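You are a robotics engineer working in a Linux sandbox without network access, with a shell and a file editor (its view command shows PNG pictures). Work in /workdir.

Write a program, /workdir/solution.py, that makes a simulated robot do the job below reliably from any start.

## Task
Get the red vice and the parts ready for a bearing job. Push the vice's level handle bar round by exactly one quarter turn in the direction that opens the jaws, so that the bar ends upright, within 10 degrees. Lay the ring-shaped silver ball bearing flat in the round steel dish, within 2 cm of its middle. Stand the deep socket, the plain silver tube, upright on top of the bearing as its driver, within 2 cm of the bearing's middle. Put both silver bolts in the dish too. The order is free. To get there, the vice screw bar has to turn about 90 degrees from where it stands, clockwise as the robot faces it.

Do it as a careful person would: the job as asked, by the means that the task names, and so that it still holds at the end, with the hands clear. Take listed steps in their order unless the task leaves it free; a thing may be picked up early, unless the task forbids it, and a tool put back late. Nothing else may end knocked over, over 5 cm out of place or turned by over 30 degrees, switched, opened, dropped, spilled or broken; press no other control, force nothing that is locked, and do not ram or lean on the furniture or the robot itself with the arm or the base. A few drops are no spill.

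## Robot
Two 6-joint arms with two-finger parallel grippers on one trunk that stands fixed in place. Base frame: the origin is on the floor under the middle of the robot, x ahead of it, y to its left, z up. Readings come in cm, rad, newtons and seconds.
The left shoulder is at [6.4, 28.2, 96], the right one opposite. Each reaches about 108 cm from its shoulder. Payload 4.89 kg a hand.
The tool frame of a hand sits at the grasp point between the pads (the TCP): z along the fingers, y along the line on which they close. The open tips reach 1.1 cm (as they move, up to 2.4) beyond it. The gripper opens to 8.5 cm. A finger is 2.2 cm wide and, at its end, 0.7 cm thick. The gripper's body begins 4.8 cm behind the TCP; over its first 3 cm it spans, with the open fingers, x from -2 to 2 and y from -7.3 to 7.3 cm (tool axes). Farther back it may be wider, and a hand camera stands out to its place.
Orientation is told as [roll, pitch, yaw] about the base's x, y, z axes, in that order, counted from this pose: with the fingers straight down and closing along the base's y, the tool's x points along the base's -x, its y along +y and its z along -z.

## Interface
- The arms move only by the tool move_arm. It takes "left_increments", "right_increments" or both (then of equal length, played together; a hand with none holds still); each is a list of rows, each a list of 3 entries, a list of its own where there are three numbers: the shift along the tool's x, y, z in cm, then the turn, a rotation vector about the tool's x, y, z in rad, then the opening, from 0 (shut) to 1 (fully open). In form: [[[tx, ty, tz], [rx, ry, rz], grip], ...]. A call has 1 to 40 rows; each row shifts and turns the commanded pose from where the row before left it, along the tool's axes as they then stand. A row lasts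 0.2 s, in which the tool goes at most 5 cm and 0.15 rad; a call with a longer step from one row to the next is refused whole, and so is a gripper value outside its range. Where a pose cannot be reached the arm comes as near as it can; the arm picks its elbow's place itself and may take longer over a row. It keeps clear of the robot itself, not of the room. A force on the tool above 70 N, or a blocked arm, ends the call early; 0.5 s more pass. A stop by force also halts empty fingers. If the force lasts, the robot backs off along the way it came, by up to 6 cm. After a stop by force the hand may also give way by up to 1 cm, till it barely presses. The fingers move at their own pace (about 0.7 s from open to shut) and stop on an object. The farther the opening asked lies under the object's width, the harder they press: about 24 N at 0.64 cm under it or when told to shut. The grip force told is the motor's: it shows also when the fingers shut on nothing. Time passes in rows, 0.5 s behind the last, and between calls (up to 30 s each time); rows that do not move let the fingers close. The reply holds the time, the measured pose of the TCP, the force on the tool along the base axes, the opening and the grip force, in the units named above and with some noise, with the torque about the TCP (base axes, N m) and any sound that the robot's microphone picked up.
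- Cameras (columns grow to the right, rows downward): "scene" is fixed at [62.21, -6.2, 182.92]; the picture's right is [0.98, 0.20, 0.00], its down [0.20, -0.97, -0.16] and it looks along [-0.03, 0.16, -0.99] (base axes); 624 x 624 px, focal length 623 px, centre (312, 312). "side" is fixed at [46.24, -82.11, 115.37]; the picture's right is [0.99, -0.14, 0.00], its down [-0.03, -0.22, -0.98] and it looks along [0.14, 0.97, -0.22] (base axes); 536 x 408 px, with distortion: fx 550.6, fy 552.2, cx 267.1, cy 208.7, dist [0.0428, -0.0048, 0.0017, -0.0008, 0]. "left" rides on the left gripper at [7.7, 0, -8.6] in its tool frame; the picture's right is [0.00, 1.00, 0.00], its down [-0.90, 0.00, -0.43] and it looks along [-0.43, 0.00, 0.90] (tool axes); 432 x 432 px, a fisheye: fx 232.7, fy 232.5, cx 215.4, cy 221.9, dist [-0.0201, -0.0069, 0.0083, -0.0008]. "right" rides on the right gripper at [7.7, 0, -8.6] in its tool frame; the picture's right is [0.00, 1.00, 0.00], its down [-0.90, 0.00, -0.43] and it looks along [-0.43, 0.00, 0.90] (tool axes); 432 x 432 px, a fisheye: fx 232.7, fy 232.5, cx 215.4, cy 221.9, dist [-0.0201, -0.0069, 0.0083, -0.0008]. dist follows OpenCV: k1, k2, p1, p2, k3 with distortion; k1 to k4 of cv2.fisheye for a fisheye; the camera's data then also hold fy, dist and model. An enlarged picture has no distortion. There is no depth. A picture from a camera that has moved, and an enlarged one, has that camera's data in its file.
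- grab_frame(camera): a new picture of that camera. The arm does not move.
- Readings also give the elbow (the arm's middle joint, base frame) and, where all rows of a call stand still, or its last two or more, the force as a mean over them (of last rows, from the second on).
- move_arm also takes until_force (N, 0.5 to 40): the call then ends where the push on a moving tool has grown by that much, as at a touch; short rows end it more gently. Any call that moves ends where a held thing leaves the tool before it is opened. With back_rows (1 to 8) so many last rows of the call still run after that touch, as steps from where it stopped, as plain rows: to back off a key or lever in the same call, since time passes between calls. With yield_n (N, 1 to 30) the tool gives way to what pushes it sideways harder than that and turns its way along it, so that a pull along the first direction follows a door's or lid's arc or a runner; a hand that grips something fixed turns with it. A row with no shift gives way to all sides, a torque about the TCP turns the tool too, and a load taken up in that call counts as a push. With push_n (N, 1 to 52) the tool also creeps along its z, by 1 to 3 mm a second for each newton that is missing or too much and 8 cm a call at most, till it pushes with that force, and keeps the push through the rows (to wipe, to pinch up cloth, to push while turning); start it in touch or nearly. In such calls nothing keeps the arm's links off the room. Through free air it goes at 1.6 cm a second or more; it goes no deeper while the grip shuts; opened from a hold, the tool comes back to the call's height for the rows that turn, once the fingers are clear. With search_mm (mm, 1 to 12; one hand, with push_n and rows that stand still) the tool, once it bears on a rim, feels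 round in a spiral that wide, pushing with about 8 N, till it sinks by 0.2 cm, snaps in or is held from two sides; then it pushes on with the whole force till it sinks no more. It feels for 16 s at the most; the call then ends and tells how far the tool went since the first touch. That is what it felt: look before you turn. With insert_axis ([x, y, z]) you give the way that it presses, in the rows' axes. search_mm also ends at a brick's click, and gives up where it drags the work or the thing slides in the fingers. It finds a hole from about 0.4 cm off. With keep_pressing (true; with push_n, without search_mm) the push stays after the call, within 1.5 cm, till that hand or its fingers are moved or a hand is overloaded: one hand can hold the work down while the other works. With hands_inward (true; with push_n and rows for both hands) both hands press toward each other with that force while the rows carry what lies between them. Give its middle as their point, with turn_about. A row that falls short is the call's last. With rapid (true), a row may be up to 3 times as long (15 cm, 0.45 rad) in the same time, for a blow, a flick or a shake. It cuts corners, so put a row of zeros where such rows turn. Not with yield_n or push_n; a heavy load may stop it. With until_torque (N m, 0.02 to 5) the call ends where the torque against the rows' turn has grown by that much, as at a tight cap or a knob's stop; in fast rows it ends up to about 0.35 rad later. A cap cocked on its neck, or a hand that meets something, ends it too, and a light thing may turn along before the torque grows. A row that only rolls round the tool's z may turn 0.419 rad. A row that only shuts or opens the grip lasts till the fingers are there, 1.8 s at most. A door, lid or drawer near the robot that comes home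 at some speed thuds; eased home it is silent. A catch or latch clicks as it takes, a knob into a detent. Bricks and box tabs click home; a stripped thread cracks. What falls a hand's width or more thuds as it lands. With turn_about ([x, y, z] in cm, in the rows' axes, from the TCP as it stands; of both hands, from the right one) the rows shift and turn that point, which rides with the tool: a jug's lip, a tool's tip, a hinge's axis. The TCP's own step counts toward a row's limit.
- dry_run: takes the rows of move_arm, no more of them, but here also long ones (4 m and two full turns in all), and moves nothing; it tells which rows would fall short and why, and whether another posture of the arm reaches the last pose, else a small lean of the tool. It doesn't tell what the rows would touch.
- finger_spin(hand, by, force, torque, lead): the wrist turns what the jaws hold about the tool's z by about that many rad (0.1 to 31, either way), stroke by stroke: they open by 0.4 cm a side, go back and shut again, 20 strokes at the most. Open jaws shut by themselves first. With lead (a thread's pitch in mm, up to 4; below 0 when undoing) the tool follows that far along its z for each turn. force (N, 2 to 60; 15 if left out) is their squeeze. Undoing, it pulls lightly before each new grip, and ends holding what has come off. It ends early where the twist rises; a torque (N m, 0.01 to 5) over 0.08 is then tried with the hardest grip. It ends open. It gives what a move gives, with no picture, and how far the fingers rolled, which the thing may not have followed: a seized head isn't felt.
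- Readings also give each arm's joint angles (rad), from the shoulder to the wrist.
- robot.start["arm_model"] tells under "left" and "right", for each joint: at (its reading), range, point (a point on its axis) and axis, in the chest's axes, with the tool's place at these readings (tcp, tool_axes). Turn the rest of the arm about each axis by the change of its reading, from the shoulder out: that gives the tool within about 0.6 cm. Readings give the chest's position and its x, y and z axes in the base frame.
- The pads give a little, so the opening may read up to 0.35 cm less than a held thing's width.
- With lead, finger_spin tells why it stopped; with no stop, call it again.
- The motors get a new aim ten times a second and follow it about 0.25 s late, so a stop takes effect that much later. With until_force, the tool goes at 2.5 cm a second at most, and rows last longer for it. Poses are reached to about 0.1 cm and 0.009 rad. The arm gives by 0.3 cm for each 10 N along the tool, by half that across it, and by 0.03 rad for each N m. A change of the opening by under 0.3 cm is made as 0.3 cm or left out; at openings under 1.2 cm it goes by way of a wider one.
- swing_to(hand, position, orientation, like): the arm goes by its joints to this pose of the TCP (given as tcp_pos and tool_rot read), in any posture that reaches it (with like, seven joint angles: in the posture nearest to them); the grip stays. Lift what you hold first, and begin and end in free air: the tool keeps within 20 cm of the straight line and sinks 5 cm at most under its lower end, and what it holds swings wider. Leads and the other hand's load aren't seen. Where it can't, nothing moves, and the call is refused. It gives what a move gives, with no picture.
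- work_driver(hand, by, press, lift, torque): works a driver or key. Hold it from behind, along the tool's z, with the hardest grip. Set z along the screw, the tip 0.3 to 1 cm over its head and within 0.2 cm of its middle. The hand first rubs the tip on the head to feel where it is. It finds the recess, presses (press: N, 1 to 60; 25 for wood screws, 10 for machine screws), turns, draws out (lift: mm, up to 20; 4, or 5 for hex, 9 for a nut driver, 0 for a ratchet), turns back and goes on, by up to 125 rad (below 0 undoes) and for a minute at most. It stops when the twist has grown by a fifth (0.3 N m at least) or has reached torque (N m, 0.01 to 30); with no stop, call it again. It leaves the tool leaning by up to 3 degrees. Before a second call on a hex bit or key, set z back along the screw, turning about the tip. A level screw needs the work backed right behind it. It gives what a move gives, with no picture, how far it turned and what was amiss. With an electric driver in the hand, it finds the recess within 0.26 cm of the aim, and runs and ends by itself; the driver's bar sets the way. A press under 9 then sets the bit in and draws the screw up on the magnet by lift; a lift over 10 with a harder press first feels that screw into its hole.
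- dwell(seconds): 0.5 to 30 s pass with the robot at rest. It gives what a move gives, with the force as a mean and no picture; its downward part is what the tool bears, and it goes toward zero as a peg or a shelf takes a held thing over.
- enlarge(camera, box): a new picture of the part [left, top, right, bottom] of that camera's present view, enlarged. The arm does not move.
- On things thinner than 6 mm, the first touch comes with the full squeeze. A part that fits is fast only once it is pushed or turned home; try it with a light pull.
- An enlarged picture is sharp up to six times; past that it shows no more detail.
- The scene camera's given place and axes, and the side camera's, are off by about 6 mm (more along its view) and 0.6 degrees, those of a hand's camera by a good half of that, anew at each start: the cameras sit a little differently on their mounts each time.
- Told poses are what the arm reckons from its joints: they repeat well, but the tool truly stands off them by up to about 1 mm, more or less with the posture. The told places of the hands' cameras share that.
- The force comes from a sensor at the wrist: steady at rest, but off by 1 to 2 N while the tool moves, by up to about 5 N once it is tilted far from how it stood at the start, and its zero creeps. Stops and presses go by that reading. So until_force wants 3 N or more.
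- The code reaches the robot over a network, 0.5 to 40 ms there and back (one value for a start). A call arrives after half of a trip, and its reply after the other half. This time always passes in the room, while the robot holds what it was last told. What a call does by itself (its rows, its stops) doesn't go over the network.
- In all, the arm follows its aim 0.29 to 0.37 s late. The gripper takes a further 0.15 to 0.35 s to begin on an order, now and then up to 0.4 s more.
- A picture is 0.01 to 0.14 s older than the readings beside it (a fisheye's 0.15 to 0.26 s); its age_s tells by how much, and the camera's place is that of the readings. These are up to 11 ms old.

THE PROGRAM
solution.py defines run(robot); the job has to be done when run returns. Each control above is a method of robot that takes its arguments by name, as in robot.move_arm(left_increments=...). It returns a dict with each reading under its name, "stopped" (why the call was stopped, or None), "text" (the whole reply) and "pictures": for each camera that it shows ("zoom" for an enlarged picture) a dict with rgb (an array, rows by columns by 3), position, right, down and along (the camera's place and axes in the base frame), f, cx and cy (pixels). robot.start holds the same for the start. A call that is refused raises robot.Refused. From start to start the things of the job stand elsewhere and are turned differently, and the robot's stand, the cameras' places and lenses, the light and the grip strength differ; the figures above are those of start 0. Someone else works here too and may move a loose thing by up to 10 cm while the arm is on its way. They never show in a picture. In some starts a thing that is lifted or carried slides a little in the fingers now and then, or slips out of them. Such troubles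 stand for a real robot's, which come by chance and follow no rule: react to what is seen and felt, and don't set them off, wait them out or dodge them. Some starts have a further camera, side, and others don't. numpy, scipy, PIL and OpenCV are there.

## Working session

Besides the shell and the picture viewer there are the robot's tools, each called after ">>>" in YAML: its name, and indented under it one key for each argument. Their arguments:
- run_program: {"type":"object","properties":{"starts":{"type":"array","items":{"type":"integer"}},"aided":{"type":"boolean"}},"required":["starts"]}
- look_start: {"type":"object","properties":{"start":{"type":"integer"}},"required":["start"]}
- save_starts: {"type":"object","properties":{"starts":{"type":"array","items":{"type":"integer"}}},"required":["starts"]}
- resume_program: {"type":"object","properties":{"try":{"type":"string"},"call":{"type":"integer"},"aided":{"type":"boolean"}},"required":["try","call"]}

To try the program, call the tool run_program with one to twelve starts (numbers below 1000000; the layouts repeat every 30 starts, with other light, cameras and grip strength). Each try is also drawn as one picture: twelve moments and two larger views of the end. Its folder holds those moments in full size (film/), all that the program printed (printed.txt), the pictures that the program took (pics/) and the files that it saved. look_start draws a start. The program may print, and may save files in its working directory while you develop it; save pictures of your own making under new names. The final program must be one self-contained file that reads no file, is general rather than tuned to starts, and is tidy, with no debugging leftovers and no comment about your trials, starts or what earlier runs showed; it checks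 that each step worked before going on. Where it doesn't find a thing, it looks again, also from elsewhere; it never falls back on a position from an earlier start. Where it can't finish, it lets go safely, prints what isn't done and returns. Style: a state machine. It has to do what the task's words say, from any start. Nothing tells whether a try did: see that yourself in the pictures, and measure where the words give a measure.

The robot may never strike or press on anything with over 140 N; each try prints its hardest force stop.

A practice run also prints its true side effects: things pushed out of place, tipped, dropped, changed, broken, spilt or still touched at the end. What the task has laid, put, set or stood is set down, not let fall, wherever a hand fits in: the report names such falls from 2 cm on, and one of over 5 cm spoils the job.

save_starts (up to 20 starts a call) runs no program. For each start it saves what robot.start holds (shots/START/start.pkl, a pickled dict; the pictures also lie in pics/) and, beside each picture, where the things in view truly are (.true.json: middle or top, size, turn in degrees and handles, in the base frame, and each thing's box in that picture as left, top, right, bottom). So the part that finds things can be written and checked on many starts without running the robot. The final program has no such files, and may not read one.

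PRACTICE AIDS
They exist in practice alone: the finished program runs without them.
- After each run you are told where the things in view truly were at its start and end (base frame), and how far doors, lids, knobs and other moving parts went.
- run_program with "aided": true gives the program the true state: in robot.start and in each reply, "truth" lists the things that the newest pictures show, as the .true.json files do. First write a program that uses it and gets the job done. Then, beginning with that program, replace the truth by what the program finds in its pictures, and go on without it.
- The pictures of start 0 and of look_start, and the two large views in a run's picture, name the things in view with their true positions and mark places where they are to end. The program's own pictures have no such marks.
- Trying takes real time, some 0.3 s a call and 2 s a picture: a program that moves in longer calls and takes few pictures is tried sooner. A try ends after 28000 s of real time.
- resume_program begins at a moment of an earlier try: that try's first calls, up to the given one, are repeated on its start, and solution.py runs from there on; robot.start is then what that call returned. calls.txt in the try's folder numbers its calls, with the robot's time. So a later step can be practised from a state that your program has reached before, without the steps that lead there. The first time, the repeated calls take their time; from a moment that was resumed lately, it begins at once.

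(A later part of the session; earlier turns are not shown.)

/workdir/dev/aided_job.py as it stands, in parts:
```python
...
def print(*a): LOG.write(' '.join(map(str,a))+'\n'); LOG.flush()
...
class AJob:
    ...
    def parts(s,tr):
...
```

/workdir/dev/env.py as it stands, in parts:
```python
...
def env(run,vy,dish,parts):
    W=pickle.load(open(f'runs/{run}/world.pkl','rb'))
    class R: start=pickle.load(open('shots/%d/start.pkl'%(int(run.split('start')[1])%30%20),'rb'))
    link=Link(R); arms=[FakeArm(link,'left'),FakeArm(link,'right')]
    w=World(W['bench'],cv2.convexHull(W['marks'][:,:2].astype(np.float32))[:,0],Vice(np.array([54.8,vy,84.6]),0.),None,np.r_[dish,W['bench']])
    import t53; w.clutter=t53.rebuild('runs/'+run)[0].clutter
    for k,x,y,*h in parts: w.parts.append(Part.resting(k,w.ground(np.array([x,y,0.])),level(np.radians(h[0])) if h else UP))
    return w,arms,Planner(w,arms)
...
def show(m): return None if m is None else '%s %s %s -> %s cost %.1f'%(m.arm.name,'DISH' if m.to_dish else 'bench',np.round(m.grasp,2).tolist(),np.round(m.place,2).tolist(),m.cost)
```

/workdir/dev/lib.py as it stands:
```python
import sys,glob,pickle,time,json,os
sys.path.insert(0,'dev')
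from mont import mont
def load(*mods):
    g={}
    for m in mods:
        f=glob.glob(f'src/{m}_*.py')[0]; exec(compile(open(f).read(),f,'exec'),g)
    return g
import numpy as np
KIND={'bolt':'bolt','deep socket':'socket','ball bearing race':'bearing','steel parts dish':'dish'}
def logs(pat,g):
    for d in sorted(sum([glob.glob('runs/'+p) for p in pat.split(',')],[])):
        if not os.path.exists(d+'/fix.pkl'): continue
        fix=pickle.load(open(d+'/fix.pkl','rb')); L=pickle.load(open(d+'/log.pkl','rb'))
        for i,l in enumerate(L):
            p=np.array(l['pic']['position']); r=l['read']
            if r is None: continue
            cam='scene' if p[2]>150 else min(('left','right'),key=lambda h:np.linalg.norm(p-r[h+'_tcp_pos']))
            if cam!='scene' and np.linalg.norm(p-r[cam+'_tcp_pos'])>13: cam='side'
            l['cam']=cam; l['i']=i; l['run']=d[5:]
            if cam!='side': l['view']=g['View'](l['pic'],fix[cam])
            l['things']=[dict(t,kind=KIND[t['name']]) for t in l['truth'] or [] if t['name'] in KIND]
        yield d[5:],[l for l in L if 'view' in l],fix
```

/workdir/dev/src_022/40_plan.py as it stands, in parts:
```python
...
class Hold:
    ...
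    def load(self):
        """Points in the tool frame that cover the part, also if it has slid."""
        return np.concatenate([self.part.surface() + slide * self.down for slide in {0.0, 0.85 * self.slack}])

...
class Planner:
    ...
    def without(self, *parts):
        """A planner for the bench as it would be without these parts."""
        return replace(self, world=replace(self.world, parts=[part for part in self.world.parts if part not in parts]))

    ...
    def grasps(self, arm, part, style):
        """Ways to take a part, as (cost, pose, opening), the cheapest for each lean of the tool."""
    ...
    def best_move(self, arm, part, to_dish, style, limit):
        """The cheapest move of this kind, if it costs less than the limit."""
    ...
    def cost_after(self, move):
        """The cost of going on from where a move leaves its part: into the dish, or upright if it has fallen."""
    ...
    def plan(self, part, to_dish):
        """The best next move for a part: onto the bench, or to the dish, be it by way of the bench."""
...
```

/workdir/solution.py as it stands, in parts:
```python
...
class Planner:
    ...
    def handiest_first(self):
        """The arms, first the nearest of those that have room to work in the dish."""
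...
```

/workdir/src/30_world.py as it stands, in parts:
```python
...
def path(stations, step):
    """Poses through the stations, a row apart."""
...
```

```bash
cd /workdir && ls runs/030_start150 && cat runs/030_start150/log.txt | cut -c1-220 | head -150; cat dev/trace.py; cat dev/env.py
```

```text
calls.txt
film
film.png
log.txt
pics
pics.pkl
printed.txt
solution.py
world.pkl
      pic1 rough vice[55.0, 11.5, 84.6] h0.0 a0.0 s0.57
      pic1 fine vice[55.05, 11.5, 84.6] h0.0 a0.0 s0.59
locate>calibrate [0 cpu 1] vice[55.05, 11.5, 84.6] h0.0 a0.0 s0.59 parks [[50.0, 41.99, 126.0, 0.0, 0.0, 0.0], [50.0, -42.01, 126.0, 0.0, 0.0, 0.0]]
calibrate>map_bench [46 cpu 17] bench 80.34 marks 6176
      pic18 rough vice[54.9, 11.9, 84.94] h0.0 a0.0 s0.55
      pic18 fine vice[54.9, 11.9, 84.94] h0.0 a0.0 s0.59
      pic19 rough dish[83.15, 12.28, 80.34] s0.62
      pic20 rough dish[83.35, 12.68, 80.34] s0.70
      pic20 fine dish[83.35, 12.68, 80.34] s0.73
map_bench>survey [46 cpu 21] vice[54.9, 11.9, 84.94] h0.0 a0.0 s0.59 dish [83.35, 12.68, 80.34]
      pic21 rough dish[83.35, 12.68, 80.34] s0.70
      pic21 fine dish[83.35, 12.68, 80.34] s0.73
      pic23 fine bolt[83.92, -11.33, 81.19] h-53 s0.50
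      pic23 fine bolt[90.32, -2.18, 81.19] h-69 s0.50
      pic24 fine bearing[86.17, 8.03, 80.94] h0 s0.17
      pic25 fine bearing[68.24, -7.28, 80.94] h0 s0.80
      pic25 fine bearing[67.49, -17.23, 80.94] h0 s0.26
      pic25 fine socket[68.54, -7.08, 83.34] h0 s0.81
      pic25 fine socket[67.94, -16.78, 83.34] h0 s0.72
      pic25 fine socket[62.09, 0.12, 83.34] h0 s0.27
survey>feel_bench [46 cpu 24] dish[83.35, 12.68] bolt[83.92, -11.33, 81.19] h-53 s0.50 bolt[90.32, -2.18, 81.19] h-69 s0.50 bearing[68.24, -7.28, 80.94] h0 s0.80 socket[67.94, -16.78, 83.34] h0 s0.72
    stop left stopped in row 23 (left hand): TOUCH; the commanded pose now lies on t err [0.06, 0.02, 1.14] w 0.0 F [0.5, -0.1, 0.8]
feel_bench>map_bench [87 cpu 26] bench 79.98 marks 5943
      pic27 rough vice[54.9, 11.9, 84.58] h0.0 a0.0 s0.54
      pic27 fine vice[54.9, 11.85, 84.58] h0.0 a0.0 s0.58
      pic28 rough dish[83.35, 12.68, 79.98] s0.72
      pic28 fine dish[83.35, 12.68, 79.98] s0.74
map_bench>turn_bar [95 cpu 28] vice[54.9, 11.85, 84.58] h0.0 a0.0 s0.58 dish [83.35, 12.68, 79.98]
      pic29 rough vice[54.9, 12.15, 84.68] h0.0 a2.0 s0.65
      pic29 fine vice[54.9, 12.1, 84.73] h0.0 a0.0 s0.76
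turn_bar>turn_bar [122 cpu 29] 
      pic30 rough vice[54.9, 12.05, 84.68] h0.0 a90.0 s0.66
      pic30 fine vice[54.9, 12.05, 84.68] h0.0 a90.0 s0.70
turn_bar>survey [129 cpu 31] 
      pic31 rough dish[83.35, 12.68, 79.98] s0.72
      pic31 fine dish[83.35, 12.68, 79.98] s0.74
      pic33 fine bolt[83.92, -11.38, 80.83] h-53 s0.55
      pic34 fine bolt[90.32, -2.18, 80.83] h-69 s0.57
      pic35 fine bearing[68.24, -7.33, 80.58] h0 s0.81
      pic35 fine socket[68.54, -7.13, 82.98] h0 s0.81
      pic36 fine socket[67.89, -16.83, 82.98] h0 s0.77
survey>choose [133 cpu 35] dish[83.35, 12.68] bolt[83.92, -11.38, 80.83] h-53 s0.55 bolt[90.32, -2.18, 80.83] h-69 s0.57 bearing[68.24, -7.33, 80.58] h0 s0.81 socket[67.89, -16.83, 82.98] h0 s0.77
choose>approach [133 cpu 46] left bolt[83.92, -11.38, 80.83] h-53 s0.55 DISH [83.71, -11.1, 82.78, 0.0, -0.17, -0.93] open 2.7 -> [80.5, 11.43, 84.26, -0.21, -0.17, -1.05] cost 1.4
      pic37 fine bolt[84.02, -11.23, 80.83] h-53 s0.51
      pic37 fine bolt[84.02, -11.18, 80.83] h-53 s0.47
      pic37 fine bolt[84.02, -11.18, 80.83] h-53 s0.46
approach>grasp [156 cpu 46] bolt[84.02, -11.23, 80.83] h-53 s0.51 | truth g race[68.1, -7.2, 80.6] y40 t0 s dish[83.2, 12.7, 82.1] y3 t0 socket[67.8, -16.7, 83.0] y-99 t0 bolt[83.9, -11.2, 80.9] y125 t0 bolt[90.3, -2.1, 
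grasp>carry [165 cpu 46] w 0.96
carry>check_rim [169 cpu 46] 
      pic38 rough dish[83.35, 12.84, 79.98] s0.60
      pic38 fine dish[83.35, 12.93, 79.98] s0.61
check_rim>carry [169 cpu 47] dish[83.35, 12.68] DISH out 7.7 | truth g race[68.1, -7.2, 80.6] y40 t0 s dish[83.2, 12.7, 82.1] y3 t0 socket[67.8, -16.7, 83.0] y-99 t0 bolt[81.3, 5.4, 87.1] y119 t10 bolt[90.3, -2.1, 80.9] 
carry>check_rim [170 cpu 47] 
      pic39 rough dish[83.35, 12.84, 79.98] s0.57
      pic39 fine dish[83.35, 13.01, 79.98] s0.59
check_rim>carry [170 cpu 47] dish[83.35, 12.68] DISH out 6.3 | truth g race[68.1, -7.2, 80.6] y40 t0 s dish[83.2, 12.7, 82.1] y3 t0 socket[67.8, -16.7, 83.0] y-99 t0 bolt[81.0, 6.8, 86.8] y119 t11 bolt[90.3, -2.1, 80.9] 
carry>check_rim [172 cpu 47] 
      pic40 rough dish[83.18, 13.01, 79.98] s0.55
      pic40 fine dish[83.18, 13.01, 79.98] s0.57
check_rim>carry [172 cpu 47] dish[83.35, 12.68] DISH out 4.7 | truth g race[68.1, -7.2, 80.6] y40 t0 s dish[83.2, 12.7, 82.1] y3 t0 socket[67.8, -16.7, 83.0] y-99 t0 bolt[80.7, 8.9, 87.1] y118 t12 bolt[90.3, -2.1, 80.9] 
carry>aim [174 cpu 47] 
      pic41 rough dish[83.35, 12.78, 79.98] s0.56
      pic41 fine dish[83.35, 12.88, 79.98] s0.57
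aim>set_down [174 cpu 47] bolt[84.02, -11.23, 80.83] h-53 s0.51 | truth g race[68.1, -7.2, 80.6] y40 t0 s dish[83.2, 12.7, 82.1] y3 t0 socket[67.8, -16.7, 83.0] y-99 t0 bolt[80.4, 11.0, 85.9] y117 t14 bolt[90.3, -2.1, 80
    stop left stopped in row 16 (left hand): TOUCH; the commanded pose now lies on t err [0.07, 0.02, 0.9] w 0.96 F [0.9, 0.2, 1.0]
set_down>survey [185 cpu 47] 
      pic42 rough dish[83.35, 12.68, 79.98] s0.70
      pic42 fine dish[83.35, 12.68, 79.98] s0.72
      pic43 fine bearing[82.1, 7.53, 81.98] h0 s0.17
      pic43 fine bolt[80.3, 11.13, 82.23] h-59 s0.54
      pic44 fine bolt[90.37, -2.23, 80.83] h-69 s0.57
      pic45 fine bearing[68.24, -7.33, 80.58] h0 s0.79
      pic45 fine socket[68.54, -7.18, 82.98] h0 s0.78
      pic46 fine socket[67.89, -16.88, 82.98] h0 s0.76
survey>choose [190 cpu 50] dish[83.35, 12.68] bolt[80.3, 11.13, 82.23] h-59 s0.54 bolt[90.37, -2.23, 80.83] h-69 s0.57 bearing[68.24, -7.33, 80.58] h0 s0.79 socket[67.89, -16.88, 82.98] h0 s0.76
choose>approach [190 cpu 52] left bolt[90.37, -2.23, 80.83] h-69 s0.57 DISH [90.03, -1.74, 82.96, 0.07, -0.26, -1.22] open 2.7 -> [85.7, 14.68, 84.32, 0.21, -0.26, -1.05] cost 1.9
      pic47 fine bolt[90.27, -2.13, 80.83] h-69 s0.44
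      pic47 fine bolt[90.32, -2.13, 80.83] h-69 s0.48
      pic47 fine bolt[90.32, -2.08, 80.83] h-69 s0.35
approach>grasp [202 cpu 53] bolt[90.27, -2.13, 80.83] h-69 s0.44 | truth g race[68.1, -7.2, 80.6] y40 t0 s dish[83.2, 12.7, 82.1] y3 t0 socket[67.8, -16.7, 83.0] y-99 t0 bolt[80.3, 11.1, 82.3] y119 t0 bolt[90.3, -2.1, 80
grasp>carry [212 cpu 53] w 0.96
carry>check_rim [214 cpu 53] 
      pic48 rough dish[83.35, 12.84, 79.98] s0.55
      pic48 fine dish[83.35, 12.93, 79.98] s0.56
check_rim>carry [214 cpu 53] dish[83.35, 12.68] DISH out 8.2 | truth g race[68.1, -7.2, 80.6] y40 t0 s dish[83.2, 12.7, 82.1] y3 t0 socket[67.8, -16.7, 83.0] y-99 t0 bolt[80.3, 11.1, 82.3] y119 t0 bolt[88.4, 6.2, 86.6] y
carry>check_rim [216 cpu 53] 
      pic49 rough dish[83.35, 12.84, 79.98] s0.58
      pic49 fine dish[83.35, 13.01, 79.98] s0.60
check_rim>carry [216 cpu 53] dish[83.35, 12.68] DISH out 6.9 | truth g race[68.1, -7.2, 80.6] y40 t0 s dish[83.2, 12.7, 82.1] y3 t0 socket[67.8, -16.7, 83.0] y-99 t0 bolt[80.3, 11.1, 82.3] y119 t0 bolt[88.1, 7.6, 87.1] y
carry>check_rim [217 cpu 53] 
      pic50 rough dish[83.18, 12.84, 79.98] s0.56
      pic50 fine dish[83.18, 12.93, 79.98] s0.58
check_rim>carry [217 cpu 53] dish[83.35, 12.68] DISH out 5.5 | truth g race[68.1, -7.2, 80.6] y40 t0 s dish[83.2, 12.7, 82.1] y3 t0 socket[67.8, -16.7, 83.0] y-99 t0 bolt[80.3, 11.1, 82.3] y119 t0 bolt[87.7, 9.2, 86.8] y
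carry>aim [220 cpu 53] 
      pic51 rough dish[83.35, 12.78, 79.98] s0.56
      pic51 fine dish[83.35, 12.78, 79.98] s0.57
aim>set_down [220 cpu 54] bolt[90.27, -2.13, 80.83] h-69 s0.44 | truth g race[68.1, -7.2, 80.6] y40 t0 s dish[83.2, 12.7, 82.1] y3 t0 socket[67.8, -16.7, 83.0] y-99 t0 bolt[80.3, 11.1, 82.3] y119 t0 bolt[86.5, 14.4, 85.8
    stop left stopped in row 17 (left hand): TOUCH; the commanded pose now lies on t err [-0.02, -0.02, 0.97] w 0.96 F [0.9, -0.7, -0.8]
set_down>survey [231 cpu 54] 
      pic52 rough dish[83.35, 12.68, 79.98] s0.71
      pic52 fine dish[83.35, 12.68, 79.98] s0.73
      pic53 fine bearing[81.95, 7.58, 81.98] h0 s0.18
      pic53 fine bearing[87.75, 12.43, 81.98] h0 s0.17
      pic53 fine bolt[80.3, 11.13, 82.23] h-59 s0.54
      pic53 fine bolt[86.5, 14.53, 82.23] h-56 s0.55
      pic54 fine bearing[68.24, -7.33, 80.58] h0 s0.79
      pic54 fine socket[68.54, -7.18, 82.98] h0 s0.79
      pic55 fine socket[67.89, -16.83, 82.98] h0 s0.76
survey>choose [236 cpu 56] dish[83.35, 12.68] bolt[86.5, 14.53, 82.23] h-56 s0.55 bolt[80.3, 11.13, 82.23] h-59 s0.54 bearing[68.24, -7.33, 80.58] h0 s0.79 socket[67.89, -16.83, 82.98] h0 s0.76
choose>approach [236 cpu 57] left bearing[68.24, -7.33, 80.58] h0 s0.79 DISH [68.24, -7.33, 82.44, 0.0, 0.0, -0.79] open 5.7 -> [83.35, 12.68, 83.84, 0.0, 0.0, 0.52] cost 0.7
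      pic56 fine bearing[68.24, -7.08, 80.58] h0 s0.62
approach>grasp [247 cpu 57] bearing[68.24, -7.08, 80.58] h0 s0.62 | truth g race[68.1, -7.2, 80.6] y40 t0 s dish[83.2, 12.7, 82.1] y3 t0 socket[67.8, -16.7, 83.0] y-99 t0 bolt[80.3, 11.1, 82.3] y119 t0 bolt[86.5, 14.6, 8
grasp>carry [256 cpu 57] w 3.97
carry>aim [260 cpu 57] 
      pic57 rough dish[83.35, 12.78, 79.98] s0.53
      pic57 fine dish[83.3, 12.78, 79.98] s0.54
aim>set_down [260 cpu 57] bearing[68.24, -7.08, 80.58] h0 s0.62 | truth g race[83.3, 12.7, 85.6] y114 t1 s dish[83.2, 12.7, 82.1] y3 t0 socket[67.8, -16.7, 83.0] y-99 t0 bolt[80.3, 11.1, 82.3] y119 t0 bolt[86.5, 14.6, 82
    stop left stopped in row 14 (left hand): TOUCH; the commanded pose now lies on t err [0.03, -0.03, 0.95] w 3.97 F [0.5, 0.0, 1.6]
set_down>survey [271 cpu 57] 
      pic58 rough dish[83.4, 12.68, 79.98] s0.70
      pic58 fine dish[83.4, 12.68, 79.98] s0.72
      pic59 fine bearing[83.5, 12.73, 81.98] h0 s0.79
      pic59 fine bearing[87.85, 12.28, 81.98] h0 s0.18
      pic59 fine bearing[86.25, 15.43, 81.98] h0 s0.17
      pic59 fine socket[83.1, 11.93, 84.38] h0 s0.80
      pic59 fine socket[87.75, 11.33, 84.38] h0 s0.26
      pic59 fine bolt[80.25, 11.13, 82.23] h-59 s0.56
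      pic59 fine bolt[86.5, 14.53, 82.23] h-56 s0.59
      pic60 fine socket[67.89, -16.88, 82.98] h0 s0.76
survey>choose [276 cpu 59] dish[83.4, 12.68] bearing[83.5, 12.73, 81.98] h0 s0.79 bolt[86.5, 14.53, 82.23] h-56 s0.59 bolt[80.25, 11.13, 82.23] h-59 s0.56 socket[67.89, -16.88, 82.98] h0 s0.76
choose>approach [276 cpu 59] left socket[67.89, -16.88, 82.98] h0 s0.76 DISH [67.89, -16.88, 84.58, 0.0, 0.0, -0.79] open 4.2 -> [83.5, 12.73, 87.18, 0.0, 0.0, -0.79] cost 0.1
      pic61 fine socket[67.99, -16.68, 82.98] h0 s0.80
approach>grasp [286 cpu 59] socket[67.99, -16.68, 82.98] h0 s0.80 | truth g race[83.3, 12.7, 82.0] y115 t0 s dish[83.2, 12.7, 82.1] y3 t0 socket[67.8, -16.7, 83.0] y-99 t0 bolt[80.3, 11.1, 82.3] y119 t0 bolt[86.5, 14.6, 
grasp>carry [295 cpu 59] w 2.43
    stop left stopped in row 12 (left hand): the held thing left the tool; the comma err [-6.3, -11.76, -1.07] w 0.0 F [0.7, -0.5, 0.0]
carry>recover [300 cpu 59] 
recover>survey [302 cpu 59] 
      pic62 rough dish[83.4, 12.68, 79.98] s0.70
      pic62 fine dish[83.4, 12.68, 79.98] s0.72
      pic63 fine bearing[83.5, 12.73, 81.98] h0 s0.80
      pic63 fine bearing[87.9, 12.28, 81.98] h0 s0.18
      pic63 fine bearing[82.0, 7.53, 81.98] h0 s0.17
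      pic63 fine socket[83.05, 11.98, 84.38] h0 s0.79
      pic63 fine socket[87.75, 11.33, 84.38] h0 s0.26
      pic63 fine bolt[80.25, 11.13, 82.23] h-59 s0.56
      pic63 fine bolt[86.5, 14.53, 82.23] h-56 s0.59
      pic64 fine socket[79.54, 2.4, 82.98] h0 s0.28
      pic66 fine socket[83.22, 12.12, 82.98] h0 s0.79
      pic66 fine socket[75.52, 8.97, 82.98] h0 s0.25
      pic66 fine socket[79.57, 2.42, 82.98] h0 s0.25


# ---- development tracing ----
import pickle, time, traceback
_LOG=open('log.txt','w'); _PICS=[]; _T0=time.process_time(); _STATE=['']
def _p(*a): _LOG.write(' '.join(map(str,a))+'\n'); _LOG.flush()
def _r(x): return np.round(np.array(x,float),2).tolist()
def _d(p):
    if p is None: return 'None'
    if isinstance(p,Part): return '%s%s h%d s%.2f'%(p.kind+'~'*int(p.lying and p.kind=='socket'),_r(p.centre),np.degrees(heading_of(p.axis)),p.score)
    if isinstance(p,Vice): return 'vice%s h%.1f a%.1f s%.2f'%(_r(p.centre),np.degrees(p.heading),np.degrees(p.angle),p.score)
    if isinstance(p,Dish): return 'dish%s s%.2f'%(_r(p.centre),p.score)
    return str(p)
def _truth(tr): return ' '.join('%s%s y%d t%d'%(t['name'][-6:],t['centre'],t['yaw'],t['tilt']) for t in tr or [] if t['name'] in('bolt','deep socket','ball bearing race','steel parts dish'))
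class _Robot:
    def __init__(s,r): s.r=r; s.start=r.start; s.Refused=r.Refused; s.job=None; s.truth=None
    def __getattr__(s,name):
        def call(**kw):
            out=getattr(s.r,name)(**kw)
            if name in('grab_frame','enlarge'):
                s.truth=out.get('truth')
                _PICS.append(dict(name=_STATE[0]+'_'+kw['camera'],cam=kw['camera'],pic=list(out['pictures'].values())[0],truth=s.truth,fix=s.job.eyes.fixes[kw['camera']],read={k:v for k,v in s.job.arms[0].link.reading.items() if k not in('pictures','truth','text','arm_model')}))
            if name=='move_arm' and 'out of reach' in out['text']: _p('    REACH',[l for l in out['text'].split('\n') if 'out of reach' in l][0][:200])
            if 'leant' in out['text']: _p('    LEANT',[l for l in out['text'].split('\n') if 'leant' in l][0][:200])
            return out
        return call
_move=Arm.move
def _mv(self,*goals,**kw):
    st=_move(self,*goals,**kw)
    if st: _p('    stop',self.name,st.replace('the force on the tool changed by as much as was asked','TOUCH')[:70],'err',_r(self.pose-goals[-1])[:3],'w',self.width,'F',_r(self.link.reading[self.name+'_force']))
    return st
Arm.move=_mv
_search=search
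def search(view,guesses,half,count=1,fine=False,plane=np.eye(3)):
    f=_search(view,guesses,half,count,fine,plane)
    if fine or f[0].score>.15 and not isinstance(f[0],Part): _p('      pic%d'%(len(_PICS)-1),'fine' if fine else 'rough',_d(f[0]))
    return f
def _wrap(name):
    f=getattr(Job,name)
    def g(self):
        _STATE[0]=name
        try: nxt=f(self)
        except Exception: _p('    EXC',traceback.format_exc()); raise
        w=self.world; x=''
        if name=='calibrate' or name=='feel_bench': x='bench %.2f marks %d'%(w.bench,len(self.marks))
        if name=='locate': x=_d(w.vice)+' parks %s'%[_r(a.park) for a in self.arms]
        if name=='map_bench': x=_d(w.vice)+' dish %s'%_r(w.dish)
        if name=='survey': x='dish%s '%_r(w.dish[:2])+' '.join(map(_d,w.parts))
        if name in('choose','replan') and self.move: m=self.move; x='%s %s %s %s open %.1f -> %s cost %.1f'%(m.arm.name,_d(m.part),'DISH' if m.to_dish else 'bench',_r(m.grasp),m.opening,_r(m.place) if m.place is not None else None,m.cost)
        if name in('approach','aim'): x=_d(self.move.part)+' | truth '+_truth(self.robot.truth)
        if name=='check_rim': x='dish%s '%_r(w.dish[:2])+'DISH'*self.move.to_dish+' out %.1f'%apart(self.move.hold.part_at(self.move.arm.pose).centre,w.dish)+' | truth '+_truth(self.robot.truth)
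        if name=='grasp': x='w %.2f'%self.move.arm.width
        _p('%s>%s'%(name,getattr(nxt,'__name__',None)),'[%d cpu %d]'%(self.arms[0].link.reading['time_s'],time.process_time()-_T0),x)
        return nxt
    g.__name__=name; setattr(Job,name,g)
#INJECT
for _n in 'locate calibrate map_bench feel_bench turn_bar survey choose approach grasp carry check_rim aim replan set_down recover finish'.split(): _wrap(_n)
def run(robot):
    r=_Robot(robot); j=r.job=Job(r)
    try: j.run()
    finally:
        pickle.dump(_PICS,open('pics.pkl','wb')); w=j.world
        pickle.dump(dict(marks=j.marks,shots=j.shots,fixes=j.eyes.fixes,bench=w.bench,vice=w.vice and (w.vice.centre,w.vice.heading),dish=w.dish,clutter=w.clutter and (w.clutter.corner,w.clutter.axes,w.clutter.distances.astype(np.float32))),open('world.pkl','wb'))
import sys; sys.path.insert(0,'dev')
from lib import *
import cv2
G=load('00','10','30','40','50','60'); globals().update(G)
class FakeArm(Arm):
    pose=None
def env(run,vy,dish,parts):
    W=pickle.load(open(f'runs/{run}/world.pkl','rb'))
    class R: start=pickle.load(open('shots/%d/start.pkl'%(int(run.split('start')[1])%30%20),'rb'))
    link=Link(R); arms=[FakeArm(link,'left'),FakeArm(link,'right')]
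    w=World(W['bench'],cv2.convexHull(W['marks'][:,:2].astype(np.float32))[:,0],Vice(np.array([54.8,vy,84.6]),0.),None,np.r_[dish,W['bench']])
    import t53; w.clutter=t53.rebuild('runs/'+run)[0].clutter
    for k,x,y,*h in parts: w.parts.append(Part.resting(k,w.ground(np.array([x,y,0.])),level(np.radians(h[0])) if h else UP))
    return w,arms,Planner(w,arms)
def why(arm,w,pose,opening,load=None,ignore=()):
    ok,links=arm.posture(pose[None]); shape=gripper_shape(opening)
    pts=np.r_[pose[:3]+shape[:,:3]@axes_of(pose).T,links[0]]; rad=np.r_[shape[:,3],np.full(links.shape[1],5.)]
    out=[]
    for name,f in [('vice',w.vice.distance),('clutter',w.clutter.distance),('dish',w.dish_distance)]+[(p.kind,p.distance) for p in w.parts if p not in ignore]:
        g=f(pts)-rad; i=g.argmin()
        if g[i]<1.5: out.append('%s %.2f@%s'%(name,g[i],np.round(shape[i,:3],1).tolist() if i<len(shape) else 'link%d'%(i-len(shape))))
    return ('' if ok[0] else 'UNREACH ')+'; '.join(out)
def show(m): return None if m is None else '%s %s %s -> %s cost %.1f'%(m.arm.name,'DISH' if m.to_dish else 'bench',np.round(m.grasp,2).tolist(),np.round(m.place,2).tolist(),m.cost)
```

```bash
cd /workdir && sed -n '150,330p' runs/030_start150/log.txt | cut -c1-260 | grep -v "s0.[12][0-9]$"; grep -c . runs/030_start150/log.txt
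```

```text
      pic68 fine socket[63.39, 6.32, 82.98] h0 s0.38
      pic68 fine socket[59.59, 6.22, 82.98] h0 s0.34
      pic68 fine socket[63.69, 4.32, 82.98] h0 s0.31
      pic71 fine socket[62.09, -26.76, 82.98] h0 s0.30
      pic73 fine socket[83.22, 12.14, 82.98] h0 s0.80
      pic74 fine socket[63.39, 19.59, 82.98] h0 s0.38
      pic74 fine socket[71.54, 18.14, 82.98] h0 s0.32
      pic78 fine socket[65.29, 31.71, 82.98] h0 s0.31
      pic78 fine socket[65.99, 26.96, 82.98] h0 s0.30
      pic79 fine socket~[82.4, 12.08, 82.63] h-153 s0.31
      pic79 fine socket~[82.0, 11.58, 83.33] h40 s0.30
      pic79 fine socket~[84.75, 12.18, 83.91] h170 s0.36
      pic79 fine socket~[85.9, 13.33, 83.91] h26 s0.38
      pic79 fine socket~[82.9, 10.98, 83.91] h70 s0.32
      pic79 fine socket~[82.1, 12.48, 83.91] h0 s0.30
      pic79 fine socket~[78.44, 1.05, 81.23] h53 s0.65
      pic79 fine socket~[78.42, 1.06, 81.23] h53 s0.55
      pic79 fine socket~[78.42, 1.07, 81.23] h-127 s0.55
      pic79 fine socket~[82.47, 12.32, 81.23] h-149 s0.33
      pic79 fine socket~[82.47, 12.34, 81.23] h-154 s0.34
      pic79 fine socket~[65.14, 31.26, 81.23] h106 s0.33
      pic79 fine socket~[78.44, 1.05, 81.23] h53 s0.65
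survey>choose [307 cpu 89] dish[83.4, 12.68] bearing[83.5, 12.73, 81.98] h0 s0.80 bolt[86.5, 14.53, 82.23] h-56 s0.59 bolt[80.25, 11.13, 82.23] h-59 s0.56 socket~[78.44, 1.05, 81.23] h53 s0.65
choose>approach [307 cpu 90] right socket~[78.44, 1.05, 81.23] h53 s0.65 bench [77.25, -0.53, 82.78, 0.0, -0.61, 0.93] open 4.2 -> [74.74, -7.31, 84.96, 0.0, 0.96, 1.57] cost 0.4
      pic80 fine socket~[78.34, 1.1, 81.23] h50 s0.48
approach>choose [345 cpu 90] socket~[78.44, 1.05, 81.23] h53 s0.65 | truth g race[83.3, 12.7, 82.0] y115 t0 s dish[83.2, 12.7, 82.1] y3 t0 socket[78.2, 1.1, 81.2] y-35 t91 bolt[80.3, 11.1, 82.3] y119 t0 bolt[86.5, 14.6, 82.3] y122 t0
choose>survey [345 cpu 94] 
      pic81 rough dish[83.4, 12.68, 79.98] s0.70
      pic81 fine dish[83.4, 12.68, 79.98] s0.72
      pic82 fine bearing[83.5, 12.73, 81.98] h0 s0.80
      pic82 fine socket[83.1, 11.88, 84.38] h0 s0.79
      pic82 fine bolt[80.25, 11.13, 82.23] h-59 s0.56
      pic82 fine bolt[86.5, 14.53, 82.23] h-56 s0.58
      pic85 fine socket[83.22, 12.12, 82.98] h0 s0.80
      pic87 fine socket[63.39, 6.27, 82.98] h0 s0.39
      pic87 fine socket[59.39, 6.22, 82.98] h0 s0.34
      pic87 fine socket[63.74, 4.27, 82.98] h0 s0.33
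      pic90 fine socket[62.09, -26.76, 82.98] h0 s0.30
      pic92 fine socket[83.22, 12.14, 82.98] h0 s0.80
      pic93 fine socket[63.34, 19.54, 82.98] h0 s0.37
      pic93 fine socket[65.99, 26.94, 82.98] h0 s0.31
      pic93 fine socket[71.94, 18.14, 82.98] h0 s0.32
      pic97 fine socket[65.09, 31.61, 82.98] h0 s0.33
      pic97 fine socket[65.99, 26.96, 82.98] h0 s0.30
      pic98 fine socket~[82.3, 12.23, 82.63] h26 s0.31
      pic98 fine socket~[81.8, 11.88, 83.33] h22 s0.30
      pic98 fine socket~[84.75, 12.18, 83.91] h170 s0.36
      pic98 fine socket~[85.9, 13.38, 83.91] h24 s0.37
      pic98 fine socket~[82.95, 10.98, 83.91] h70 s0.31
      pic98 fine socket~[80.45, 11.28, 83.91] h-160 s0.30
      pic98 fine socket~[78.39, 1.05, 81.23] h-127 s0.64
      pic98 fine socket~[78.42, 1.06, 81.23] h53 s0.54
      pic98 fine socket~[78.42, 1.07, 81.23] h-127 s0.56
      pic98 fine socket~[82.47, 12.32, 81.23] h-149 s0.33
      pic98 fine socket~[82.37, 12.54, 81.23] h-160 s0.33
      pic98 fine socket~[65.19, 31.26, 81.23] h-72 s0.35
      pic99 fine socket[80.0, 14.28, 84.38] h0 s0.67
      pic101 fine socket[81.17, 13.9, 82.98] h0 s0.62
      pic102 fine socket[61.9, 0.29, 82.98] h0 s0.35
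      pic102 fine socket[61.9, -1.54, 82.98] h0 s0.39
      pic102 fine socket[64.4, -12.38, 82.98] h0 s0.34
      pic102 fine socket[63.4, -6.88, 82.98] h0 s0.31
      pic103 fine socket[61.84, -1.53, 82.98] h0 s0.45
      pic103 fine socket[63.94, 13.37, 82.98] h0 s0.32
      pic103 fine socket[61.84, 0.27, 82.98] h0 s0.34
      pic104 fine socket[81.15, 13.81, 82.98] h0 s0.69
      pic104 fine socket[80.02, 20.82, 82.98] h0 s0.39
      pic104 fine socket[88.8, 24.31, 82.98] h0 s0.39
      pic105 fine socket[71.15, 19.18, 82.98] h0 s0.40
      pic105 fine socket[67.74, 28.43, 82.98] h0 s0.33
      pic105 fine socket[61.82, 18.01, 82.98] h0 s0.33
      pic105 fine socket[63.9, 13.34, 82.98] h0 s0.31
      pic106 fine socket[90.53, 43.74, 82.98] h0 s0.36
      pic107 fine socket[67.79, 28.56, 82.98] h0 s0.32
      pic107 fine socket~[83.95, 13.58, 83.33] h-163 s0.32
      pic107 fine socket~[85.75, 15.13, 83.33] h-56 s0.31
      pic107 fine socket~[84.55, 13.83, 83.91] h0 s0.40
      pic107 fine socket~[85.3, 15.38, 83.91] h-47 s0.37
      pic107 fine socket~[79.9, 14.08, 83.91] h167 s0.33
      pic107 fine socket~[78.44, 1.15, 81.23] h53 s0.54
      pic107 fine socket~[78.44, 1.13, 81.23] h-127 s0.48
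      pic107 fine socket~[60.24, -3.54, 81.23] h83 s0.39
      pic107 fine socket~[59.57, -9.71, 81.23] h-97 s0.30
      pic107 fine socket~[87.53, 14.93, 81.23] h117 s0.34
      pic107 fine socket~[86.45, 21.34, 81.23] h0 s0.37
      pic107 fine socket~[70.61, 34.53, 81.23] h-4 s0.46
survey>choose [390 cpu 135] dish[83.4, 12.68] bearing[83.5, 12.73, 81.98] h0 s0.80 bolt[86.5, 14.53, 82.23] h-56 s0.58 bolt[80.25, 11.13, 82.23] h-59 s0.56 socket~[84.55, 13.83, 83.91] h0 s0.40
choose>approach [390 cpu 136] left socket~[84.55, 13.83, 83.91] h0 s0.40 bench [84.39, 13.83, 85.71, 0.0, -0.09, 0.0] open 4.2 -> [76.65, -4.99, 84.31, 0.0, -0.09, 0.99] cost 1.6
approach>grasp [407 cpu 136] socket~[84.55, 13.83, 83.91] h0 s0.40 | truth g race[83.3, 12.7, 82.0] y115 t0 s dish[83.2, 12.7, 82.1] y3 t0 socket[78.2, 1.1, 81.2] y-35 t91 bolt[80.3, 11.1, 82.3] y119 t0 bolt[86.5, 14.6, 82.3] y122 t0
grasp>survey [418 cpu 136] w 4.16
      pic108 rough dish[83.4, 12.68, 79.98] s0.70
      pic108 fine dish[83.4, 12.68, 79.98] s0.72
      pic109 fine bearing[83.5, 12.73, 81.98] h0 s0.79
      pic109 fine socket[83.1, 11.93, 84.38] h0 s0.79
      pic109 fine bolt[80.25, 11.13, 82.23] h-59 s0.55
      pic109 fine bolt[86.5, 14.53, 82.23] h-56 s0.58
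      pic111 fine socket[83.22, 12.12, 82.98] h0 s0.79
3262
```

View /workdir/runs/030_start150/film.png

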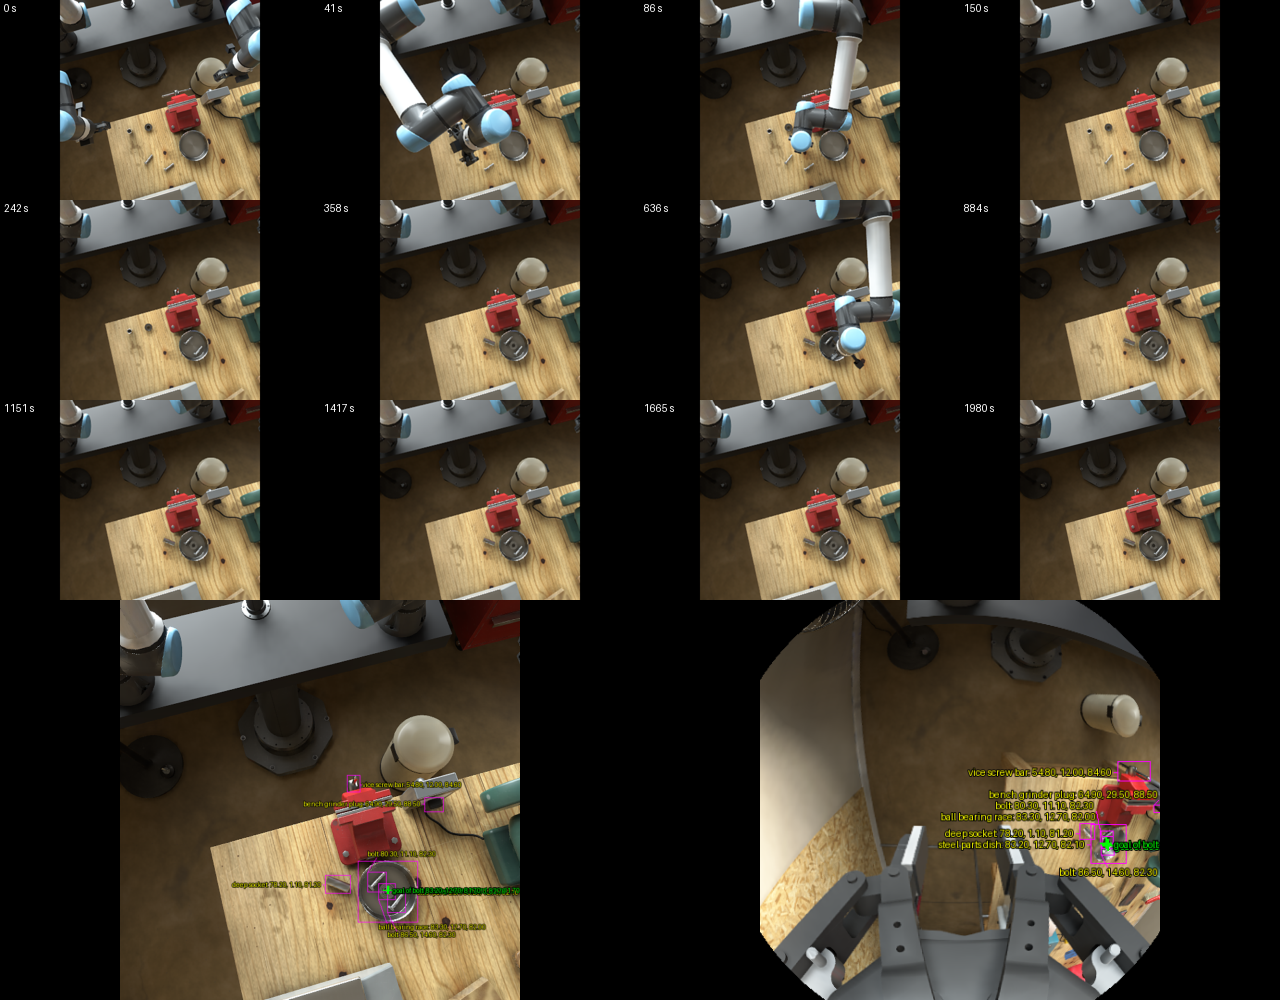

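```bash
cd /workdir && cat > dev/t150.py <<'E'
import sys; sys.path.insert(0,'dev')
from env import *
w,arms,pl=env('030_start150',12,[83.4,12.68],[('bearing',83.5,12.73),('bolt',86.5,14.53,-56),('bolt',80.25,11.13,-59),('socket',78.34,1.1,50)])
s=w.parts[-1]; s.mouth_seen=True
import time; t=time.time()
print('handiest',[a.name for a in pl.handiest_first()])
for style in Style:
  for arm in arms:
    g=pl.without(s).grasps(arm,s,style)
    m=pl.best_move(arm,s,False,style,np.inf)
    print(style,arm.name,len(g),show(m), m and pl.cost_after(m), round(time.time()-t,1))
print(show(pl.plan(s,True)))
E
python dev/t150.py
```

```text
handiest ['left', 'right']
Style.ACROSS left 175 left bench [78.34, 1.1, 82.93, 0.0, 0.0, -2.27] -> [76.75, -4.86, 82.93, 0.0, 0.0, -0.59] cost 0.6 inf 0.7
Style.ACROSS right 137 right bench [78.34, 1.1, 82.93, 0.0, 0.0, 0.87] -> [76.75, -4.86, 82.93, 0.0, 0.0, 2.03] cost 0.7 inf 1.2
Style.STAND_UP left 0 None None 1.2
Style.STAND_UP right 0 None None 1.2
Style.ENDWISE left 0 None None 1.3
Style.ENDWISE right 6 right bench [79.5, 0.12, 83.42, 0.0, 0.44, -0.7] -> [73.63, -3.62, 83.42, 0.0, 0.44, 0.96] cost 7.2 inf 1.5
None
```

```bash
cd /workdir && cat > dev/t150b.py <<'E'
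import pickle,cv2,numpy as np
P=pickle.load(open('runs/030_start150/pics.pkl','rb'))
im=P[80]['pic']['rgb']; print(im.shape,P[80]['name'])
cv2.imwrite('dev/t150.png',im[...,::-1])
E
python dev/t150b.py
```

```text
(432, 432, 3) approach_right
```

View /workdir/dev/t150.png

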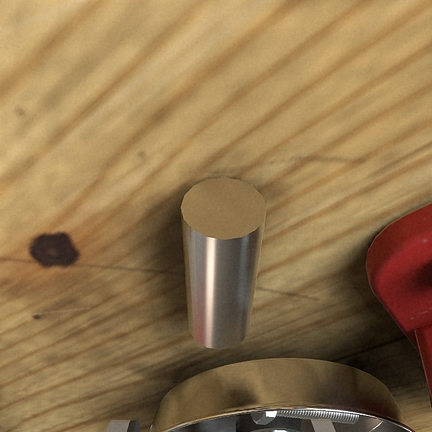

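```bash
cd /workdir && cat dev/seq.py; cat dev/t53.py | head -40; cat dev/ed.py; cat dev/inj_drop.py; cat dev/build.sh; ls runs | sed 's/_start.*//' | uniq -c | tr '\n' ' '; df -h /workdir | tail -1; ls runs/*/world.pkl | wc -l
```

```text
import sys; sys.path.insert(0,'dev')
from env import *
RUN={7:'013_start45',12:'013_start17',17:'012_start12'}
def sim(vy,dish,parts=None,seed=0,verbose=False,run=None,placed=()):
    rng=np.random.default_rng(seed)
    parts=parts or [('bolt',84,vy-24,rng.uniform(0,360)),('bolt',70,vy-30,rng.uniform(0,360)),('socket',92,vy-32),('bearing',79,vy-33)]
    w,arms,pl=env(run or RUN[vy],vy,dish,parts)
    j=Job.__new__(Job); j.world,j.planner,j.arms,j.tries,j.placed=w,pl,arms,Counter(),set(placed); j.bar_upright=True; j.misses=[]; j.before_slip=None; j.eyes=type("E",(),dict(mistakes=[]))(); out=[]; t0=time.time()
    while j.choose()==j.approach and len(out)<14:
        m=j.move; out.append('%s%s%s%.0f'%(m.arm.name[0],m.part.kind[:2]+{'ACROSS':'','STAND_UP':'^','ENDWISE':'='}[m.style.name],'>' if m.to_dish else '_',m.cost))
        if verbose: print(m.part.kind,show(m),'|',why(m.arm,w,m.place,m.part.width+.8,ignore=[m.part]))
        p=m.hold.part_at(m.place); g=w.ground(p.centre)+np.r_[rng.normal(0,.15,2),0]
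        j.placed.discard(p.kind)
        if m.to_dish: j.placed.add(p.kind)
        if p.kind=='socket' and m.to_dish: g[2]+=1.2
        w.parts[w.parts.index(m.part)]=Part.resting(p.kind,g,level(heading_of(p.axis)+rng.normal(0,.04)) if p.lying else UP)
    ok=j.socket_stood() and not j.waiting()
    return ('ok  ' if ok else 'FAIL')+' '+' '.join(out)+' %.0fs'%(time.time()-t0)
if __name__=='__main__':
    for vy,x,dy in eval(sys.argv[1]): print(vy,x,dy,sim(vy,[x,vy+dy],seed=x+int(dy),verbose=len(sys.argv)>2),flush=True)
import sys,re; sys.path.insert(0,'dev')
from env import *
def rebuild(d):
    W=pickle.load(open(d+'/world.pkl','rb'))
    if 'vice' in W: vice,dish=Vice(*W['vice']),W['dish']
    else: vice=None
    l=[x for x in open(d+'/log.txt') if x.startswith(('find_vice','map_bench'))][0]
    if vice is None: vice=Vice(np.array(eval(re.search(r'vice(\[[^\]]*\]) h',l).group(1))),np.radians(float(re.search(r' h(\S+)',l).group(1))))
    dish=np.array(eval(re.search(r'dish (\[.*?\])',l).group(1)))
    w=World(W['bench'],cv2.convexHull(W['marks'][:,:2].astype(np.float32))[:,0],vice,None,dish)
    class R: start=pickle.load(open('shots/0/start.pkl','rb'))
    def blind(c):
        if c=='scene': return None
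        p=dict(R.start['pictures'][c]); pic=[p2 for c2,p2 in W['shots'] if c2==c]
        if not pic: return None
        for k in ('f','fy','cx','cy','dist','rgb'): p[k]=pic[0][k]
        class R2: start=dict(R.start,pictures={c:p})
        e=Eyes.__new__(Eyes); e.robot=R2; return e.gripper_mask(c)
    B={c:blind(c) for c in ('scene','left','right')}
    views=[View(p,W['fixes'][c],B[c]) for c,p in W['shots']]
    t0=time.time(); w.clutter=map_clutter(w,views,W['marks']); return w,views,W,time.time()-t0
if __name__=='__main__':
  ims=[]
  for d in sum([sorted(glob.glob('runs/'+p)) for p in sys.argv[1].split(',')],[]):
    w,views,W,dt=rebuild(d); S=3
    g=grid_round(w.vice.point(38,8),(48,58),S,w.vice.axes)
    im=(views[0].colours(g,S)*views[0].shows(g)[...,None]).astype(np.uint8).copy()
    for z,col in ((3,(255,255,255)),(12,(0,255,255)),(20,(0,255,0)),(35,(255,0,255))):
        m=(w.clutter.distance(g+z*UP)<0.01).astype(np.uint8)
        cv2.drawContours(im,cv2.findContours(m,cv2.RETR_LIST,cv2.CHAIN_APPROX_NONE)[0],-1,col,1)
    for p in ((W['marks']-g[0,0])@w.vice.axes.T*S).astype(int):
        if 0<=p[1]<im.shape[0] and 0<=p[0]<im.shape[1]: im[p[1],p[0]]=(0,0,255)
    cv2.putText(im,d[9:],(2,12),0,.45,(255,255,0),1); ims.append(im); print(d,'%.1fs'%dt,len(W['marks']))
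  mont(ims,'/tmp/a.png',6)
def sub(f,a,b):
    import glob
    f=glob.glob('src/%s_*.py'%f)[0]
    s=open(f).read(); assert s.count(a)==1,(f,a,s.count(a)); open(f,'w').write(s.replace(a,b))
def between(f,a,b,new):
    import glob
    f=glob.glob('src/%s_*.py'%f)[0]
    s=open(f).read(); i=s.index(a); j=s.index(b,i) if b else len(s); open(f,'w').write(s[:i]+new+s[j:])
_KINDS=['socket']; _RANGE=(1.5,9.5)
_carry=Job.carry
def _drop(self):
    m=self.move
    if not hasattr(self,'inj'):
        rng=np.random.default_rng(int(self.robot.start['pictures']['scene']['rgb'][::9,::9].sum())+_SEED)
        k=_KINDS[rng.integers(len(_KINDS))]; self.inj=[k,rng.integers(WANTED[k]),rng.uniform(*_RANGE)]; _p('    INJ',self.inj)
    if m.to_dish and m.part.kind==self.inj[0] and self.still_held():
        self.inj[1]-=1
        if self.inj[1]==-1:
            way=path(self.planner.route(m.arm,m.arm.pose,m.hold.lifted(m.place),round(m.arm.width,1),m.hold.load()),.5)
            d=np.array([apart(m.hold.part_at(p).centre,self.world.dish) for p in way]); i=np.argmax(d<=max(self.inj[2],d.min()))
            if m.arm.move(*way[i%4:i+1:4],step=2.5) is None:
                _p('    DROP',_r(m.hold.part_at(m.arm.pose).centre)); m.arm.open_to(m.hold.width+1); m.arm.open_to(0)
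    return _carry(self)
Job.carry=_drop
_survey=Job.survey
def _sv(self):
    n=_survey(self); _p('      true',_truth(self.robot.truth)); return n
Job.survey=_sv
_SEED=0
#!/bin/bash
# dev/build.sh [inject file]
cd /workdir
if [ -n "$1" ]; then python - "$1" <<'P'
import sys,glob
s=''.join(open(f).read() for f in sorted(glob.glob('src/*.py')))+open('dev/trace.py').read().replace('#INJECT',open(sys.argv[1]).read())
open('solution.py','w').write(s)
P
else cat src/*.py dev/trace.py > solution.py; fi
python -c "import ast;ast.parse(open('solution.py').read())" && echo built
      1 002       1 003       2 004       8 005       1 006       1 007      10 008       2 009      10 010       6 011       8 012       6 013       6 014       8 015       8 016       1 017       1 018      10 019      12 020      10 021      10 022       1 023       2 025       8 026       4 027       2 028       4 029      12 030 /dev/vda        252G   27G   55G  33% /
118
```

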